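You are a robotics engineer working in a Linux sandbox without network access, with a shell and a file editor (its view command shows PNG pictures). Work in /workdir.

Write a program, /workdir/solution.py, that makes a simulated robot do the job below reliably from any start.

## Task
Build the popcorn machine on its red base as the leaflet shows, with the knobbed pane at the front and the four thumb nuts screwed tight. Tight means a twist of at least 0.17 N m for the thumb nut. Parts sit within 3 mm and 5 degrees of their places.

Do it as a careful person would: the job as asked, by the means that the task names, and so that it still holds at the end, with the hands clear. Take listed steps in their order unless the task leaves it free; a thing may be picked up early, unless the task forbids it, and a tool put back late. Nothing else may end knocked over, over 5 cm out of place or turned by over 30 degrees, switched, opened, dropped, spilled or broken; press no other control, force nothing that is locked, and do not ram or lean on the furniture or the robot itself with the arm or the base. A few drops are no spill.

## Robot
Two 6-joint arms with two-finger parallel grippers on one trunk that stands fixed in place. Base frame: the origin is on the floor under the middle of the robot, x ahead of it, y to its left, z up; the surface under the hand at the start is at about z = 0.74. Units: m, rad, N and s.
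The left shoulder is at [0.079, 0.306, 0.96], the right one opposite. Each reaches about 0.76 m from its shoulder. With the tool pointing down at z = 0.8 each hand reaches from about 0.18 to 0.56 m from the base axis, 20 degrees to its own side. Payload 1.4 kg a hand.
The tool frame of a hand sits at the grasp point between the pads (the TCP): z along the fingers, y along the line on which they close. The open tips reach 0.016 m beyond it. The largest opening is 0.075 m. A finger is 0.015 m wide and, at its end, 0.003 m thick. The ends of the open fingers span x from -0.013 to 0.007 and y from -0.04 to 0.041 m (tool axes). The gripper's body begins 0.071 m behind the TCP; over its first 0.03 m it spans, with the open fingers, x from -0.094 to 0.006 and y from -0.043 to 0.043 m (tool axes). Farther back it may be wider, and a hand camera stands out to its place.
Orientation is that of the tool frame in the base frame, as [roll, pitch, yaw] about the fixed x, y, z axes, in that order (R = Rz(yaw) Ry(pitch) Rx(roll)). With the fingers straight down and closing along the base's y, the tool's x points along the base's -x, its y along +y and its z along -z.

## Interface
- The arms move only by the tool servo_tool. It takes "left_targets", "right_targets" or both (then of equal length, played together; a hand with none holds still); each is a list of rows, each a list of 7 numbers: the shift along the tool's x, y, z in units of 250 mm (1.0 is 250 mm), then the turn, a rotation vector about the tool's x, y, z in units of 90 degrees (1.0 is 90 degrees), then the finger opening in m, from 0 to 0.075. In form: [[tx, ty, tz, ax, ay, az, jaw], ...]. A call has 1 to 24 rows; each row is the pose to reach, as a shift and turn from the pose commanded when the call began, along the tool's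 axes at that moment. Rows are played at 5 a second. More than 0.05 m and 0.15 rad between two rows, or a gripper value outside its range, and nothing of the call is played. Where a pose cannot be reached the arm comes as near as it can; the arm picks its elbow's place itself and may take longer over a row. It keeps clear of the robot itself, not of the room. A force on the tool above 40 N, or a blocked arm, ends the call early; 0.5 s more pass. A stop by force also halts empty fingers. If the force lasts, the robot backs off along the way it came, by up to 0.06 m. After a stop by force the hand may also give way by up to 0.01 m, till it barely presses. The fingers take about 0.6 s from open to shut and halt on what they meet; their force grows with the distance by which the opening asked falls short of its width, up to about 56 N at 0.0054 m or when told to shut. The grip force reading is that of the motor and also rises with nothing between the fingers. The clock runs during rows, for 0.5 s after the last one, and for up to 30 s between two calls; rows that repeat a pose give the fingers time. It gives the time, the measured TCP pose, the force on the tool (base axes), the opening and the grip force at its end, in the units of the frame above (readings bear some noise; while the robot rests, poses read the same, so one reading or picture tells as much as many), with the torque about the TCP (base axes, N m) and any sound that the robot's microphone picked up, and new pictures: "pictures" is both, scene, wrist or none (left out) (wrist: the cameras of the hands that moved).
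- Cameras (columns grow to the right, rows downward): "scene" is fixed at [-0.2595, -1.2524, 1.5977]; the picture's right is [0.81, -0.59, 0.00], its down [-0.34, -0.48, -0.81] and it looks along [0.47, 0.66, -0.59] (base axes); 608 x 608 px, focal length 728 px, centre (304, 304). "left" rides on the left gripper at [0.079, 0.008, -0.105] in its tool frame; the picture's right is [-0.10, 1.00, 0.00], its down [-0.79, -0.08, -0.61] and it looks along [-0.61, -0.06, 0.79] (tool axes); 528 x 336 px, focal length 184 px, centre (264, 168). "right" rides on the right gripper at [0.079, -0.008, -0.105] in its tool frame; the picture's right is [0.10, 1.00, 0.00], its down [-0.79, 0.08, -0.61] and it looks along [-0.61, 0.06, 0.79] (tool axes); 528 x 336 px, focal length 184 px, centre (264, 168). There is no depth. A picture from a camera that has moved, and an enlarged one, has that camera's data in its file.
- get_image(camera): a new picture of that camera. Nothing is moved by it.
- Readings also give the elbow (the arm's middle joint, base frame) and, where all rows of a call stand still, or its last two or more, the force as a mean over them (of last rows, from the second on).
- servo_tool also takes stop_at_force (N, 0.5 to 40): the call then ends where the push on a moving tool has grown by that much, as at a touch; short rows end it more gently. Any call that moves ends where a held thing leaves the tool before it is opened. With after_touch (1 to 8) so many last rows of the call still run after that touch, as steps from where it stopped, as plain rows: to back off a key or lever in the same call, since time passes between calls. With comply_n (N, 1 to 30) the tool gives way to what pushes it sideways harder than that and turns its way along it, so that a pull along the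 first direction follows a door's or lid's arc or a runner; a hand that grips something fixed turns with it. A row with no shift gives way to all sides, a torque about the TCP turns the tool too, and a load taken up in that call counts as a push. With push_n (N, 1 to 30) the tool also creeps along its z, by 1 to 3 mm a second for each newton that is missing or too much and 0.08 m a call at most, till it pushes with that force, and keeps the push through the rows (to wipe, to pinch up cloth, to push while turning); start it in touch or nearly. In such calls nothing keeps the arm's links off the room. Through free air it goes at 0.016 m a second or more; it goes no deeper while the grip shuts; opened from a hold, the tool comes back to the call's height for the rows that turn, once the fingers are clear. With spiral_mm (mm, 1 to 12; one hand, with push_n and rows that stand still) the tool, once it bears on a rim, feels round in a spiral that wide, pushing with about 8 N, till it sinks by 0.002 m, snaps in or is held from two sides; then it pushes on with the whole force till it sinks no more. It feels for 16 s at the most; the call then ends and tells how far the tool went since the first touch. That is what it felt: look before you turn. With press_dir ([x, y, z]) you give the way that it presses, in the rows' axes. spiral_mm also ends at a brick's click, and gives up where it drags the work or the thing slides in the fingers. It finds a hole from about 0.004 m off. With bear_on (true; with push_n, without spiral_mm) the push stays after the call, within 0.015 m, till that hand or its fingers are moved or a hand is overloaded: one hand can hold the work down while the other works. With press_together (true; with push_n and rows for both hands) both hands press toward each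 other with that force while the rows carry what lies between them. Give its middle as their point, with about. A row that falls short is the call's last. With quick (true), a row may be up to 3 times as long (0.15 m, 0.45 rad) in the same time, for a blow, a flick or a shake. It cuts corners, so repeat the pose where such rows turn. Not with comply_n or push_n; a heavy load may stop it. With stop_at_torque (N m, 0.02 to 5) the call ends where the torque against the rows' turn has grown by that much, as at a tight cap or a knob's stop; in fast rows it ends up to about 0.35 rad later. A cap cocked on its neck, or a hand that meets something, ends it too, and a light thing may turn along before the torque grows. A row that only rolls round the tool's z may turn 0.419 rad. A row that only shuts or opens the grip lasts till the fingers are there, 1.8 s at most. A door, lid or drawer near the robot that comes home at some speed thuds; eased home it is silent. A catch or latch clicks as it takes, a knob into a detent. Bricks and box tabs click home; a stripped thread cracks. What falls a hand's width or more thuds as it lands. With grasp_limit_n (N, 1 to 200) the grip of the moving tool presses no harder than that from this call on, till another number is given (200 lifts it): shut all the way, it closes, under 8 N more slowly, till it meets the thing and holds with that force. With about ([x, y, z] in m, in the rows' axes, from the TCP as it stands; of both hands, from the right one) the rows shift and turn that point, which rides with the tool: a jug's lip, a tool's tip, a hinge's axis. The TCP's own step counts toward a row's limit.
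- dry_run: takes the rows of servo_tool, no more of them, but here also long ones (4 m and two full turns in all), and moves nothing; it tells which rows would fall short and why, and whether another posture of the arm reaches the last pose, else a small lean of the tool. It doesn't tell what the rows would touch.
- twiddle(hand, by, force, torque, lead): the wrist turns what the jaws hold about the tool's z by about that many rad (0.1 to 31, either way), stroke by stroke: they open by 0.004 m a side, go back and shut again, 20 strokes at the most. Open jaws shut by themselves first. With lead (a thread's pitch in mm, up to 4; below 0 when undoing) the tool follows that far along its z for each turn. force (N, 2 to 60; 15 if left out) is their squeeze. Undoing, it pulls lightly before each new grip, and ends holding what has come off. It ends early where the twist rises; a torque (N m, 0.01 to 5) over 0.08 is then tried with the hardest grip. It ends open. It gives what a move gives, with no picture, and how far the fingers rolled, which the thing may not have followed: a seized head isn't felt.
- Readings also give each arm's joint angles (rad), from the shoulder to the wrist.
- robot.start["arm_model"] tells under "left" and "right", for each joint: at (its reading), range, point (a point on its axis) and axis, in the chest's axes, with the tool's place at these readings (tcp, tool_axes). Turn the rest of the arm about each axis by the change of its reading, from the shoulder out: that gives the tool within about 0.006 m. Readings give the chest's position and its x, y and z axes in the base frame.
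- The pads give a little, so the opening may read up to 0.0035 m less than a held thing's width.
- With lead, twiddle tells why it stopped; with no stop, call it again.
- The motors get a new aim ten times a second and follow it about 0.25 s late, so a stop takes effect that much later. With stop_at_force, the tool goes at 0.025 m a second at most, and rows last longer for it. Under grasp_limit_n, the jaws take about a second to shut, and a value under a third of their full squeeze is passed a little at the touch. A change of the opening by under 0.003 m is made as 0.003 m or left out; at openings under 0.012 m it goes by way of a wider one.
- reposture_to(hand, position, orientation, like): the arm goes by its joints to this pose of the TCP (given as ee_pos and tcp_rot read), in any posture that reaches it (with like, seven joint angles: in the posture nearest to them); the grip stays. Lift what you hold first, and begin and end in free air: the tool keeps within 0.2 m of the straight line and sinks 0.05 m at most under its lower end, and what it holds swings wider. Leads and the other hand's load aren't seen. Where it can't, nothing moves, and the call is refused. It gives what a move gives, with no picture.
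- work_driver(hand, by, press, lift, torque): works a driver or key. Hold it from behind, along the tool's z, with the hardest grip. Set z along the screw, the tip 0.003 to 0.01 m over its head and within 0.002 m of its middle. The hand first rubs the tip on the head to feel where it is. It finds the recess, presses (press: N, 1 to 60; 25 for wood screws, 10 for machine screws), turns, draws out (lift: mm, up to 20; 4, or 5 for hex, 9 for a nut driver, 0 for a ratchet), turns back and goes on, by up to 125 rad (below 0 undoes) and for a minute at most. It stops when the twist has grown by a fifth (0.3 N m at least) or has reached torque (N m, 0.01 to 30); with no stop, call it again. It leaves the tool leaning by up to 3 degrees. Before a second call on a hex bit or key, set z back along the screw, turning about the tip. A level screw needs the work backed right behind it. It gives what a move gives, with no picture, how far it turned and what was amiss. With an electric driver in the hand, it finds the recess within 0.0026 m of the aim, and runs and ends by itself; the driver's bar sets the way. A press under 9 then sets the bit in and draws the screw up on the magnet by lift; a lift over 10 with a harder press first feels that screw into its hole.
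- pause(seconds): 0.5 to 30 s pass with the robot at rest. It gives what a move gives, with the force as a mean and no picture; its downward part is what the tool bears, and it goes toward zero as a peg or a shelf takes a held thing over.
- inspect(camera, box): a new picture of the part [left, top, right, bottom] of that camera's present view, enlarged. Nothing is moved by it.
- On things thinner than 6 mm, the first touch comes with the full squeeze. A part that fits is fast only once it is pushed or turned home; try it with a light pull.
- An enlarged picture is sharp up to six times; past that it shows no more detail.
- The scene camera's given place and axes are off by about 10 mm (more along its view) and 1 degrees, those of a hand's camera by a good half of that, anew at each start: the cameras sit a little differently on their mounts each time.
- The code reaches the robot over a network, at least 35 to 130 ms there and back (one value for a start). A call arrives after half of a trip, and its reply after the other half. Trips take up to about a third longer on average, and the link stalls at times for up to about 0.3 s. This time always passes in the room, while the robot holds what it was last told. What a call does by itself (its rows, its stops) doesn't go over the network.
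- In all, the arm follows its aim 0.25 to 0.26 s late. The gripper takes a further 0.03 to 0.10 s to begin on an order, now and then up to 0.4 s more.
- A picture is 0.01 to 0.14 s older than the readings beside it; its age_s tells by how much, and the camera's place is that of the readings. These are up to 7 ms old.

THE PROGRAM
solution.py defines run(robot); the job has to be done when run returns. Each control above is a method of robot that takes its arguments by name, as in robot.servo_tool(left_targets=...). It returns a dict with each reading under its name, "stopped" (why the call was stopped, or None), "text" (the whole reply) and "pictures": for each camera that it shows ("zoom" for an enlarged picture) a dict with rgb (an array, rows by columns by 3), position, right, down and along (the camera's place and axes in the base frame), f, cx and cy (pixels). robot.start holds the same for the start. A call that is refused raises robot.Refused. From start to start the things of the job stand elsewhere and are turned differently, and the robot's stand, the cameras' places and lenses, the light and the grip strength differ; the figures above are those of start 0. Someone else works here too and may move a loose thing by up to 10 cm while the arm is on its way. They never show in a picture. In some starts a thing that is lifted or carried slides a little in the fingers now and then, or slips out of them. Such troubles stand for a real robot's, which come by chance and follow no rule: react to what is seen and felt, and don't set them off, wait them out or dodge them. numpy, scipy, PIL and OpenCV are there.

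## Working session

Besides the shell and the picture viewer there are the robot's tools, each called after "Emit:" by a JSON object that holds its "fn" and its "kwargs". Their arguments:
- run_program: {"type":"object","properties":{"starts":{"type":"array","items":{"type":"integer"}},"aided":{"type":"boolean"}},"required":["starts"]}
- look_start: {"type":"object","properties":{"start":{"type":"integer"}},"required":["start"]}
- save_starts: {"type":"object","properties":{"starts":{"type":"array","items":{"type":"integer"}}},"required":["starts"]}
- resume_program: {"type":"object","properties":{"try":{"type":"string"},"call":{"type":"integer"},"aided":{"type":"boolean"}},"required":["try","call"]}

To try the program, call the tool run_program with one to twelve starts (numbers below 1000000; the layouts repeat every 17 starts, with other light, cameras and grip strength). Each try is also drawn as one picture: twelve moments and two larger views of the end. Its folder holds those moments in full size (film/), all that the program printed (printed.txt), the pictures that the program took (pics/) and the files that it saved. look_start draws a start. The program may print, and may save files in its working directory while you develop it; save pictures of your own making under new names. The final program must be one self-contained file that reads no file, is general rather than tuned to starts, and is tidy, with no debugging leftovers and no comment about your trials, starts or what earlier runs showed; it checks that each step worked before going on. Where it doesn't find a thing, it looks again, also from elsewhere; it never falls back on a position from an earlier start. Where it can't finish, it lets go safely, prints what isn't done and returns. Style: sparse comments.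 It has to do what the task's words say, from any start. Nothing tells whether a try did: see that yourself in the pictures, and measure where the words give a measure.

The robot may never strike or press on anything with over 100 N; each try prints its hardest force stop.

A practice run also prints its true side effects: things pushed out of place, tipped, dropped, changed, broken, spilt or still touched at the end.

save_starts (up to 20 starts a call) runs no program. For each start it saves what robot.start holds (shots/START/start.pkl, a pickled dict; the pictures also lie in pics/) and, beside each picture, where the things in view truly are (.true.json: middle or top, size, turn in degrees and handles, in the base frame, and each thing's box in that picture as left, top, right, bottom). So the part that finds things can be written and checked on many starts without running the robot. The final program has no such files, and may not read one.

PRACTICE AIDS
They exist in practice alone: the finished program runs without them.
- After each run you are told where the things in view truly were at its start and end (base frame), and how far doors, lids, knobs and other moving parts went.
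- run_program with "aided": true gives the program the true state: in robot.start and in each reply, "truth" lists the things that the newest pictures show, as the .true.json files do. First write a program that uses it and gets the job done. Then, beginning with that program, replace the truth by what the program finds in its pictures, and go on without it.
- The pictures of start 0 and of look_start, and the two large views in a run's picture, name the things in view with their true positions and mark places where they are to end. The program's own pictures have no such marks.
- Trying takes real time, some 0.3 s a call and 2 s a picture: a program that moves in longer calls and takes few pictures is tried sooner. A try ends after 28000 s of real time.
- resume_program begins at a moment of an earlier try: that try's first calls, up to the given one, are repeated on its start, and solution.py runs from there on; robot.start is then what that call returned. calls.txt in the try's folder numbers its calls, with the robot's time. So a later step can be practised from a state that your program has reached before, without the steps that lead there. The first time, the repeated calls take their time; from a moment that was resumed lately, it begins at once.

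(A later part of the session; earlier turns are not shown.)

```bash
cd /workdir; cat runs/013_start7/log.txt; tail -2 runs/013_start7/calls.txt
```

```text
[6]   ! inspect {'2.00 times; it has an f, cx and cy of its own': ''}
[7]   ! inspect {'2.00 times; it has an f, cx and cy of its own': ''}
[9]   ! inspect {'2.00 times; it has an f, cx and cy of its own': ''}
[10]   ! inspect {'2.00 times; it has an f, cx and cy of its own': ''}
[12]   ! inspect {'2.00 times; it has an f, cx and cy of its own': ''}
[13]   ! inspect {'2.00 times; it has an f, cx and cy of its own': ''}
[15]   ! inspect {'2.00 times; it has an f, cx and cy of its own': ''}
[16]   ! inspect {'2.00 times; it has an f, cx and cy of its own': ''}
[18]   ! inspect {'2.50 times; it has an f, cx and cy of its own': ''}
[20]   ! inspect {'2.50 times; it has an f, cx and cy of its own': ''}
[23]   ! inspect {'2.00 times; it has an f, cx and cy of its own': ''}
[24]   ! inspect {'2.00 times; it has an f, cx and cy of its own': ''}
[26]   ! inspect {'2.00 times; it has an f, cx and cy of its own': ''}
[27]   ! inspect {'2.00 times; it has an f, cx and cy of its own': ''}
[29]   ! inspect {'2.00 times; it has an f, cx and cy of its own': ''}
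[30]   ! inspect {'2.00 times; it has an f, cx and cy of its own': ''}
[32]   ! inspect {'2.00 times; it has an f, cx and cy of its own': ''}
[33]   ! inspect {'2.00 times; it has an f, cx and cy of its own': ''}
[35]   ! inspect {'2.00 times; it has an f, cx and cy of its own': ''}
[36]   ! inspect {'2.00 times; it has an f, cx and cy of its own': ''}
[38]   ! inspect {'2.00 times; it has an f, cx and cy of its own': ''}
[39]   ! inspect {'2.00 times; it has an f, cx and cy of its own': ''}
[41]   ! inspect {'2.50 times; it has an f, cx and cy of its own': ''}
[43]   ! inspect {'2.50 times; it has an f, cx and cy of its own': ''}
[46]   ! inspect {'1.96 times; it has an f, cx and cy of its own': ''}
[48]   ! inspect {'2.41 times; it has an f, cx and cy of its own': ''}
[50]   ! inspect {'2.00 times; it has an f, cx and cy of its own': ''}
[52]   ! inspect {'2.19 times; it has an f, cx and cy of its own': ''}
[54]   ! inspect {'2.83 times; it has an f, cx and cy of its own': ''}
[56]   ! inspect {'1.81 times; it has an f, cx and cy of its own': ''}
[58]   ! inspect {'1.91 times; it has an f, cx and cy of its own': ''}
[61]   ! inspect {'1.88 times; it has an f, cx and cy of its own': ''}
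[63]   ! inspect {'1.87 times; it has an f, cx and cy of its own': ''}
[65]   ! inspect {'2.05 times; it has an f, cx and cy of its own': ''}
[69]   ! inspect {'1.96 times; it has an f, cx and cy of its own': ''}
[71]   ! inspect {'1.86 times; it has an f, cx and cy of its own': ''}
[73]   ! inspect {'2.00 times; it has an f, cx and cy of its own': ''}
[75]   ! inspect {'1.96 times; it has an f, cx and cy of its own': ''}
[77]   ! inspect {'1.86 times; it has an f, cx and cy of its own': ''}
[79]   ! inspect {'1.86 times; it has an f, cx and cy of its own': ''}
[81]   ! inspect {'2.61 times; it has an f, cx and cy of its own': ''}
[83]   ! inspect {'1.87 times; it has an f, cx and cy of its own': ''}
[85]   ! inspect {'1.88 times; it has an f, cx and cy of its own': ''}
[87]   ! inspect {'1.93 times; it has an f, cx and cy of its own': ''}
[88] CHECKPOINT learn time 115
[88] real 113.17475366592407 table 0.7376253817445455 0.2922194066665733
[88] base [ 570.6 -181.5  787.6] -109.0
[88] pane rack [429.2  42.6 739.1] -91.0
[88] sign [429.2  42.7 752.1] -91.0
[88] knobbed pane [479.2  41.6 744.3] -91.0
[88] narrow pane [529.2  40.5 744.4] -91.0
[88] narrow pane [579.2  39.4 744.5] -91.0
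[88] wide pane [629.1  38.4 744.7] -91.0
[88] post rack [534.8 199.7 738.4] 89.0
[88] post [624.8 198.2 744.6] 89.0
[88] post [564.8 199.2 744.5] 89.0
[88] post [504.8 200.2 744.4] 89.0
[88] post [444.8 201.2 744.2] 89.0
[88] leaflet [ 752.5 -526.3  737.6] 0.0
[88] roof [ 605.4 -598.4  740.8] 107.0
[88] pan [ 369.6 -600.5  737.8] 4.0
[88] pot [ 676.8 -383.5  737.5] -1.0
[88] lid [ 478.6 -393.2  737.3] -2.0
[88] heater [ 339.2 -478.8  738.9] 1.0
[88] cup [339.1 -90.5 736.8] 3.0
[88] stirrer [ 343.3 -250.   737.4] 78.0
[88] nut [328.6 119.9 737.7] 0.0
[88] nut [357.9  61.8 737.6] 0.0
[88] nut [365.3 -11.3 737.6] 0.0
[88] nut [329.3 186.6 737.7] 0.0
87 111.2 s inspect
88 114.7 s servo_tool
```

```bash
cd /workdir; ls; wc -l src/*.py dev/*.py
```

```text
__pycache__
build.sh
dev
pics
runs
shots
solution.py
src
start0
tmp
   162 src/10_geometry.py
   241 src/20_shapes.py
   167 src/30_vision.py
   124 src/40_arm.py
   138 src/50_world.py
    54 src/60_survey.py
    90 src/62_search.py
    69 src/64_kinds.py
   164 src/70_scene.py
    25 dev/data.py
    50 dev/harness.py
    82 dev/kin.py
    26 dev/lay.py
    38 dev/load.py
    60 dev/pshapes.py
    27 dev/t1.py
    29 dev/t10.py
    17 dev/t11.py
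    14 dev/t12.py
    17 dev/t13.py
    23 dev/t14.py
    48 dev/t2.py
    30 dev/t3.py
    12 dev/t4.py
    41 dev/t5.py
    18 dev/t6.py
    23 dev/t7.py
    17 dev/t8.py
    18 dev/t9.py
    10 dev/util.py
   145 dev/vis.py
    30 dev/w_collect.py
     3 dev/w_learn.py
  2012 total
```

```bash
cd /workdir; cat src/10_geometry.py src/20_shapes.py
```

```text
"""Builds the popcorn machine with two arms, guided by the hand cameras."""
import itertools

import cv2
import numpy as np
from scipy.optimize import least_squares
from scipy.sparse.csgraph import dijkstra
from scipy.spatial.transform import Rotation

MM = 1e-3
PI = np.pi
X, Y, Z = np.eye(3)
CORNERS = np.array([(1, 1), (-1, 1), (-1, -1), (1, -1)])
norm = np.linalg.norm


class Trouble(Exception):
    """A step did not work; the caller may try again."""


# ---------------------------------------------------------------- poses

def turn(axis, angle):
    angle = np.asarray(angle, float)
    i, j = (axis + 1) % 3, (axis + 2) % 3
    R = np.zeros(angle.shape + (3, 3))
    R[..., axis, axis] = 1
    R[..., i, i] = R[..., j, j] = np.cos(angle)
    R[..., j, i] = np.sin(angle)
    R[..., i, j] = -np.sin(angle)
    return R


def pose(p=(0, 0, 0), R=np.eye(3)):
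    p = np.asarray(p, float)
    T = np.zeros(np.broadcast_shapes(p.shape[:-1], R.shape[:-2]) + (4, 4))
    T[..., :3, :3], T[..., :3, 3], T[..., 3, 3] = R, p, 1
    return T


def upright(p, yaw=0.0):
    return pose(p, turn(2, yaw))


def inv(T):
    R = np.swapaxes(T[..., :3, :3], -1, -2)
    return pose(-(R @ T[..., :3, 3:])[..., 0], R)


def apply(T, points):
    points = np.asarray(points, float)
    if points.ndim == 1:
        return T[..., :3, :3] @ points + T[..., :3, 3]
    return points @ np.swapaxes(T[..., :3, :3], -1, -2) + T[..., None, :3, 3]


def matrix(vector):
    return Rotation.from_rotvec(vector).as_matrix()


def nudge(T, d):
    """T shifted by d[:3] and turned about its own origin by d[3:], in outer axes."""
    d = np.asarray(d, float)
    return pose(T[..., :3, 3] + d[..., :3], matrix(d[..., 3:]) @ T[..., :3, :3])


def diff(A, B):
    R = A[..., :3, :3] @ np.swapaxes(B[..., :3, :3], -1, -2)
    return np.concatenate([A[..., :3, 3] - B[..., :3, 3], Rotation.from_matrix(R).as_rotvec()], -1)


def between(A, B, count):
    return nudge(A, np.linspace(0, 1, count + 1)[1:, None] * diff(B, A))


def about(point, vector):
    R = matrix(vector)
    return pose(point - R @ point, R)


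def yaw_of(T):
    return np.arctan2(T[..., 1, 0] - T[..., 0, 1], T[..., 0, 0] + T[..., 1, 1])


def wrap(angle, period=2 * PI):
    return (angle + period / 2) % period - period / 2


def unit(v):
    return v / np.maximum(norm(v, axis=-1, keepdims=True), 1e-12)


def grid(*axes):
    return np.array(list(itertools.product(*axes)), float).T


def tool(p, heading=0.0, pitch=0.0, roll=0.0):
    """Tool pose: fingers down, then pitched towards the heading and rolled."""
    return pose(p, turn(2, heading) @ turn(1, PI - np.asarray(pitch)) @ turn(2, roll))


# ---------------------------------------------------------------- kinematics

AXES = (2, 1, 1, 1, 0, 2)
LINKS = np.array([(0, 0, 0), (20, 0, 0), (0, 0, 264), (-60, 0, 245), (0, 0, 74), (0, 0, 0)]) * MM
TIP = np.array([44, 0, 166.3]) * MM
LOW = np.array([-2.583, -1.536, 0.035, -1.536, -1.536, -2.059])
HIGH = np.array([2.583, 2.059, 3.054, 1.536, 1.536, 2.059])
MASSES = ((1, 1.3, (0, 0, .13)), (2, 1.0, (-.05, 0, .13)), (3, .45, (0, 0, .05)), (5, 1.0, (0, 0, .08)))


def shoulder(side):
    return np.array([0.06, 0.3 * side, 0.96])


def frames(q, side):
    T, out = pose(shoulder(side)), []
    for j in range(6):
        T = T @ pose(LINKS[j], turn(AXES[j], q[..., j]))
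        out.append(T)
    return out + [T @ pose(TIP)]


def forward(q, side):
    return frames(q, side)[-1]


def inverse(T, side):
    """Joint angles for tool poses, and how far they stay inside the arm's range."""
    wrist = apply(T, -TIP) - shoulder(side)
    q1 = np.arctan2(wrist[..., 1], wrist[..., 0])
    M = turn(2, -q1) @ T[..., :3, :3]
    q5 = -np.arcsin(np.clip(M[..., 1, 2], -1, 1))
    q6 = np.arctan2(M[..., 1, 0], M[..., 1, 1])
    pitch = np.arctan2(M[..., 0, 2], M[..., 2, 2]) % (2 * PI)
    r = np.hypot(wrist[..., 0], wrist[..., 1]) - LINKS[1, 0] - LINKS[4, 2] * np.sin(pitch)
    z = wrist[..., 2] - LINKS[4, 2] * np.cos(pitch)
    a, b, d = LINKS[2, 2], norm(LINKS[3]), np.hypot(r, z)
    bend = np.arccos(np.clip((d * d - a * a - b * b) / (2 * a * b), -1, 1))
    q2 = np.arctan2(r, z) - np.arctan2(b * np.sin(bend), a + b * np.cos(bend))
    q3 = bend + np.arctan2(-LINKS[3, 0], LINKS[3, 2])
    q = np.stack([q1, q2, q3, pitch - q2 - q3, q5, q6], -1)
    return q, np.minimum(np.minimum(q - LOW, HIGH - q).min(-1), (a + b - d) * 8)


def jacobian(q, side):
    F = frames(q, side)
    axes = np.stack([F[j][..., :3, AXES[j]] for j in range(6)], -2)
    levers = np.stack([F[6][..., :3, 3] - F[j][..., :3, 3] for j in range(6)], -2)
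    return np.concatenate([np.cross(axes, levers), axes], -1)


def weight_torque(q, side):
    F, torque = frames(q, side), np.zeros(q.shape)
    for link, mass, centre in MASSES:
        p = apply(F[link], centre)
        for j in range(link + 1):
            moment = np.cross(p - F[j][..., :3, 3], -9.81 * mass * Z)
            torque[..., j] += (moment * F[j][..., :3, AXES[j]]).sum(-1)
    return torque


# ---------------------------------------------------------------- shapes (sizes in mm)

class Shape:
    """Edges and coloured spots to look for, and convex solids that hide and obstruct."""

    def __init__(self, period=0.0):
        self.period = period
        self.lines = np.zeros((0, 2, 3))
        self.cones = np.zeros((0, 6))
        self.spots = np.zeros((0, 4))
        self.solids = np.zeros((0, 14, 4))
        self.opaque = np.zeros(0, bool)
        self.hull = np.zeros((0, 3))

    def path(self, points, closed=False):
        points = np.asarray(points, float) * MM
        pairs = np.stack([points, np.roll(points, -1, 0)], 1)
        self.lines = np.concatenate([self.lines, pairs if closed else pairs[:-1]])
        return self

    def rect(self, a, b, z, at=(0, 0)):
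        return self.path(np.c_[CORNERS * (a / 2, b / 2) + at, [z] * 4], True)

    def ring(self, d, z, at=(0, 0)):
        return self.path(turn(2, np.arange(48) * PI / 24) @ (d * 0.5007, 0, z) + (*at, 0), True)

    def solid(self, planes, points, opaque=True):
        planes = np.resize(np.asarray(planes, float), (14, 4)) * (1, 1, 1, MM)
        self.solids = np.concatenate([self.solids, [planes / norm(planes[:, :3], axis=1, keepdims=True)]])
        self.opaque = np.append(self.opaque, opaque)
        self.hull = np.concatenate([self.hull, np.asarray(points) * MM])
        return self

    def block(self, a, b, z0, z1, at=(0, 0), opaque=True):
        low, high = np.array([at[0] - a / 2, at[1] - b / 2, z0]), np.array([at[0] + a / 2, at[1] + b / 2, z1])
        points = grid(*(np.linspace(l, h, 2 + int((h - l) / 25)) for l, h in zip(low, high))).T
        return self.solid(np.r_[np.c_[np.eye(3), high], np.c_[-np.eye(3), -low]], points, opaque)

    def box(self, a, b, z0, z1, at=(0, 0)):
        for x, y in CORNERS * (a / 2, b / 2) + at:
            self.path([(x, y, z0), (x, y, z1)])
        return self.block(a, b, z0, z1, at).rect(a, b, z0, at).rect(a, b, z1, at)

    def outline(self, d0, z0, d1, z1, at=(0, 0)):
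        self.cones = np.r_[self.cones, [np.array([*at, d0 / 2, z0, d1 / 2, z1]) * MM]]
        return self

    def drum(self, d0, z0, d1, z1, at=(0, 0)):
        ways, slope = turn(2, np.arange(12) * PI / 6) @ X, (d0 - d1) * 0.48 / (z1 - z0)
        sides = np.c_[ways + slope * Z, ways[:, :2] @ at + d0 * 0.48 + slope * z0]
        points = np.r_[ways * d0 / 2 + (*at, z0), ways * d1 / 2 + (*at, z1)]
        return self.solid(np.r_[sides, [(0, 0, 1, z1), (0, 0, -1, -z0)]], points)

    def cone(self, d0, z0, d1, z1, at=(0, 0)):
        return self.outline(d0, z0, d1, z1, at).drum(d0, z0, d1, z1, at)

    def tube(self, d, wall, z0, z1):
        stave = Shape().block(wall * 0.5, (d - wall) * 0.2, z0, z1 - 0.3, (d / 2 - wall * 0.62, 0))
        for k in range(16):
            self.add(stave, upright((0, 0, 0), k * PI / 8))
        return self

    def paint(self, colour, points):
        points = np.reshape(points, (-1, 3)) * MM
        self.spots = np.r_[self.spots, np.c_[points, [COLOURS.index(colour)] * len(points)]]
        return self

    def add(self, other, T=np.eye(4), edges=True):
        normals = other.solids[..., :3] @ T[:3, :3].T
        solids = np.concatenate([normals, other.solids[..., 3:] + normals @ T[:3, 3:]], -1)
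        self.solids, self.opaque = np.r_[self.solids, solids], np.r_[self.opaque, other.opaque]
        self.hull = np.r_[self.hull, apply(T, other.hull)]
        if edges:
            cones = other.cones + np.array([0, 0, 0, 1, 0, 1]) * T[2, 3]
            cones[:, :2] = cones[:, :2] @ T[:2, :2].T + T[:2, 3]
            self.cones, self.lines = np.r_[self.cones, cones], np.r_[self.lines, apply(T, other.lines)]
            self.spots = np.r_[self.spots, np.c_[apply(T, other.spots[:, :3]), other.spots[:, 3]]]
        return self

    def segments(self, eye):
        x, y, r0, z0, r1, z1 = self.cones.T
        ratio = (r0 + (r1 - r0) * (eye[2] - z0) / (z1 - z0)) / np.hypot(eye[0] - x, eye[1] - y)
        out = [self.lines]
        for way in (-1, 1):
            a = np.arctan2(eye[1] - y, eye[0] - x) + way * np.arccos(np.clip(ratio, -1, 1))
            ends = [np.c_[x + r * np.cos(a), y + r * np.sin(a), z] for r, z in ((r0, z0), (r1, z1))]
            out.append(np.stack([ends[0], np.where(abs(ratio)[:, None] < 1, ends[1], ends[0])], 1))
        return np.concatenate(out)

    def hides(self, points, eye, grow):
        solids = self.solids[self.opaque]
        room = solids[..., 3:] + grow - solids[..., :3] @ points.T
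        rate = solids[..., :3] @ (eye - points).T
        reach = room / np.where(abs(rate) < 1e-9, 1e-9, rate)
        enter, leave = np.where(rate <= -1e-9, reach, 0).max(1), np.where(rate > -1e-9, reach, 1).min(1)
        return (np.maximum(enter, 0) < np.minimum(leave, 1)).any(0)

    def distance(self, points):
        return (self.solids[..., :3] @ points.T - self.solids[..., 3:]).max(1).min(0)


COLOURS = ('red', 'gold', 'black', 'cream', 'steel')
SOCKETS = CORNERS * (80, 65)
BASE_TOP = 0.05


def circle(d, z, count=8, at=(0, 0)):
    return turn(2, np.arange(count) * 2 * PI / count) @ (d / 2, 0, z) + (*at, 0)


def base_shape(a=196, b=166, socket=20.4, ra=130.3, rb=100.3, top=54.5, boss=21.7, z1=12.3, z2=19.5, d3=12, pin=7.8, la=170.9, l0=40, l1=5.1):
    shape = Shape(PI).block(a, b, -50, -4).rect(a, b, 0).rect(ra, rb, 0)
    for (i, j), at in zip(CORNERS, SOCKETS):
        shape.rect(socket, socket, 0, at).path([(i * a / 2, j * b / 2, 0), (i * a / 2, j * b / 2, -44)])
        if i == j:
            shape.block(a, 33, -4, 0, (0, j * 66.5)).block(33, b, -4, 0, (i * 81.5, 0))
    shape.cone(boss, -2, boss, z1).cone(boss, z1, d3, z2).cone(pin, z2, pin, top - 4).cone(pin, top - 3, 4, top)
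    shape.path([(-la / 2, -83.3, -l0), (-la / 2, -83.3, -l1), (la / 2, -83.3, -l1), (la / 2, -83.3, -l0)])

    return shape.paint('red', grid((-50, -17, 17, 50), (-66, 66), [0]).T).paint('red', grid((-82, 82), (-30, 0, 30), [0]).T)


def pan_shape(a=128, b=98, h=20, ia=122, ib=92, hole=25, floor=2.5):
    shape = Shape(PI).rect(a, b, h).rect(ia, ib, h).rect(a, b, 0).ring(hole, floor).block(a, b, 0, floor)
    for i, j in CORNERS:
        shape.path([(i * a / 2, j * b / 2, 0), (i * a / 2, j * b / 2, h)])
        if i == j:
            shape.block(3, b, 0, h, (i * (a - 3) / 2, 0)).block(a, 3, 0, h, (0, j * (b - 3) / 2))
    return shape.paint('steel', grid((-40, 40), (-25, 0, 25), [floor]).T)


def heater_shape(d=50, h=22, hole=23, coil=52):
    shape = Shape().drum(d, 0, d, h).outline(coil, 4, coil, 18).ring(d, h).ring(hole, h).ring(d, 0)
    return shape.paint('black', circle(37, h))


def pot_shape(d=88, h=48, inner=82, hole=9, floor=3):
    shape = Shape().ring(d, h).ring(inner, h).ring(hole, floor).drum(d, 0, d, floor).outline(d, 5, d, h)
    return shape.tube(d, 3, 0, h).paint('steel', circle(50, floor)).paint('steel', circle(d, 30))


def stirrer_shape(d=18, h=34, bore=9, r=36, t=3, z0=1, z1=8):
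    shape = Shape(2 * PI / 3).cone(d, 0, d, h).ring(d, h).ring(bore, h).paint('gold', circle(13.5, h, 6))
    blade = Shape().box(r - 9, t, z0, z1, ((r + 9) / 2, 0)).paint('gold', grid((15, 23, 31), [0], [z1]).T)
    for k in range(3):
        shape.add(blade, upright((0, 0, 0), k * 2 * PI / 3))
    return shape.paint('gold', circle(d, 18, 6))


def lid_shape(d=92, z=7, knob=21.5, h=31, z0=14, kt=18):
    shape = Shape().ring(d, z).drum(d, z - 2, d, z).drum(d, z, knob, z0).cone(knob, z0, knob, h - 2).ring(knob, z0).ring(kt, h)
    return shape.paint('black', circle(9, h, 6)).paint('black', circle(knob, 22, 6)).paint('steel', circle(70, z + 3))


def roof_shape(a=202, b=172, t=8, hole=8, cup=42, cy=36, ha=118, hb=16, hy=-10, h=28, sa=111, sb=5):
    shape = Shape(2 * PI).block(a, b, 0, t).ring(cup, t, (0, cy))
    for z, i in itertools.product((0, t), (-1, 1)):
        shape.path([(i * a / 2, 9 - b / 2, z), (i * a / 2, b / 2 - 9, z)])
        shape.path([(9 - a / 2, i * b / 2, z), (a / 2 - 9, i * b / 2, z)])
    for at in SOCKETS:
        shape.ring(hole, t, at)
    shape.box(ha, hb, t, h, (0, hy)).rect(sa, sb, h, (0, hy)).paint('gold', grid((-45, -15, 15, 45), (hy - 5, hy + 5), [h]).T)
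    return shape.paint('red', grid((-85, -45, 45, 85), (-75, -45, 45, 75), [t]).T)


def post_shape(a=20, h=157, groove=4.3, deep=5, top=174, stud=6):
    face = Shape()
    edge = [(a / 2, groove / 2), (a / 2, a / 2), (groove / 2, a / 2)]
    for x, y in edge:
        face.path([(x, y, 0), (x, y, h)])
    face.path([(*p, h) for p in [(a / 2 - deep, groove / 2)] + edge + [(groove / 2, a / 2 - deep)]])
    face.path([(*p, 0) for p in edge]).paint('gold', grid([a / 2], (-6, 6), (60, 100, 140)).T)
    shape = Shape(PI / 2).block(a, a, 0, h).cone(stud, h, stud, top - 2).ring(stud - 2, top)
    for k in range(4):
        shape.add(face, upright((0, 0, 0), k * PI / 2))
    return shape.paint('gold', circle(18, h, 4) @ turn(2, PI / 4))


def pane_shape(a, knob=False, t=3, h=129, strip=12):
    shape = Shape(2 * PI if knob else PI).box(a, t, h - strip, h).block(a, t, 0, h, opaque=False)
    shape.path([(-a / 2, 0, h - strip), (-a / 2, 0, 0), (a / 2, 0, 0), (a / 2, 0, h - strip)])
    if knob:
        shape.block(16, 12, 55, 75, (0, -7.5))
    return shape.paint('red', grid(np.linspace(5 - a / 2, a / 2 - 5, 6), (-t / 2, t / 2), [h - strip / 2]).T)


def sign_shape(a=110, t=4, h=62):
    return Shape(2 * PI).box(a, t, 0, h).paint('gold', grid((-45, -15, 15, 45), (-t / 2, t / 2), [h - 4]).T)


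def nut_shape(d=25, h=11):
    return Shape().cone(d, 0, d, h).ring(d, 0).ring(d, h).paint('gold', circle(14, h, 6))


def cup_shape(d=41, h=41, inner=35.6, flange=53, f0=15, f1=18, foot=40):
    shape = Shape().cone(d, f1, d, h).ring(d, h).ring(inner, h).drum(flange, f0, flange, f1).ring(flange, f1).ring(flange, f0)
    return shape.cone(foot, 0, d, f0).ring(foot, 0).paint('cream', circle(38, h)).paint('cream', circle(d, 32))


def pane_rack(a=165, b=232, h=27, y=97):
    return Shape(2 * PI).box(a, b, 0, h, (0, y))


def post_rack(a=44, b=230, h=26, y=0):
    return Shape(PI).box(a, b, 0, h, (0, y))


def finger_edges(jaw, t0=1.1, t1=1.9, t2=3.46, t3=4.98, t4=5.74, t5=12, t6=19, x0=-6.7, x1=-18.65, x2=-29.3, x3=-45.3, g2=0.7, g3=1.75, xt=5.5):
    shape = Shape()
    for way in (-1, 1):
        outer = [(xt, 0, 16), (xt, t0, 16), (7, t1, 13.5), (7, t2, 3), (7, t3, -5), (7, t4, -12), (7, t5, -28), (7, t6, -45)]
        inner = [(x0, 0, 16), (x1, 0, 3), (x2, g2, -8), (x3, g3, -25)]
        for points in [outer] + [inner] * (jaw > 0.015):
            shape.path(((np.array(points) + Y * jaw / 2 / MM) * (1, way, 1)) @ turn(1, 0.0235) + (1.0, 0, -0.3))
    return shape


def hand_solids(jaw):
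    shape = Shape().block(100, 88, -86, -57, (-44, 0)).drum(60, -195, 60, -86, (-44, 0))
    for way in (-1, 1):
        inner = jaw / 2 / MM
        for slope, width in ((0.15, 4.2), (0.4, 1.0)):
            planes = [(1, 0, 0, 7), (0, 0, 1, 16), (0, 0, -1, 62), (-1, 0, 1, 22), (-1, 0, 0, 94),
                      (0, -way, 0, -inner), (0, way, slope, inner + width)]
            shape.solid(planes, [(0, way * inner, 0)])
    return shape


def hand_balls(jaw, side):
    """Spheres (x, y, z, radius) that fill the hand, in the tool frame."""
    balls = []
    for z, r in ((14.5, 1.5), (9, 2), (2, 2.5), (-7, 3.5), (-17, 5), (-29, 7.5), (-43, 10.5), (-55, 12)):
        back = max(z - 22 - max(0, -z - 25), -94) + r
        for x in np.linspace(7 - r, back, int((7 - r - back) / max(2 * r, 7)) + 2):
            balls += [(x, way * (jaw / 2 / MM + r), z, r) for way in (-1, 1)]
    balls += [(x, y, -72, 16) for x in (-81, -56, -31, -7) for y in (-30, 0, 30)]
    balls += [(-44, 0, z, 32) for z in (-100, -130, -165)] + [(-84, 0, -92, 14)]
    balls += [(x, 8 * side, -106, 10) for x in (0, 20, 40, 60)] + [(87, 8 * side, -110, 23)]
    return np.array(balls) * MM
```

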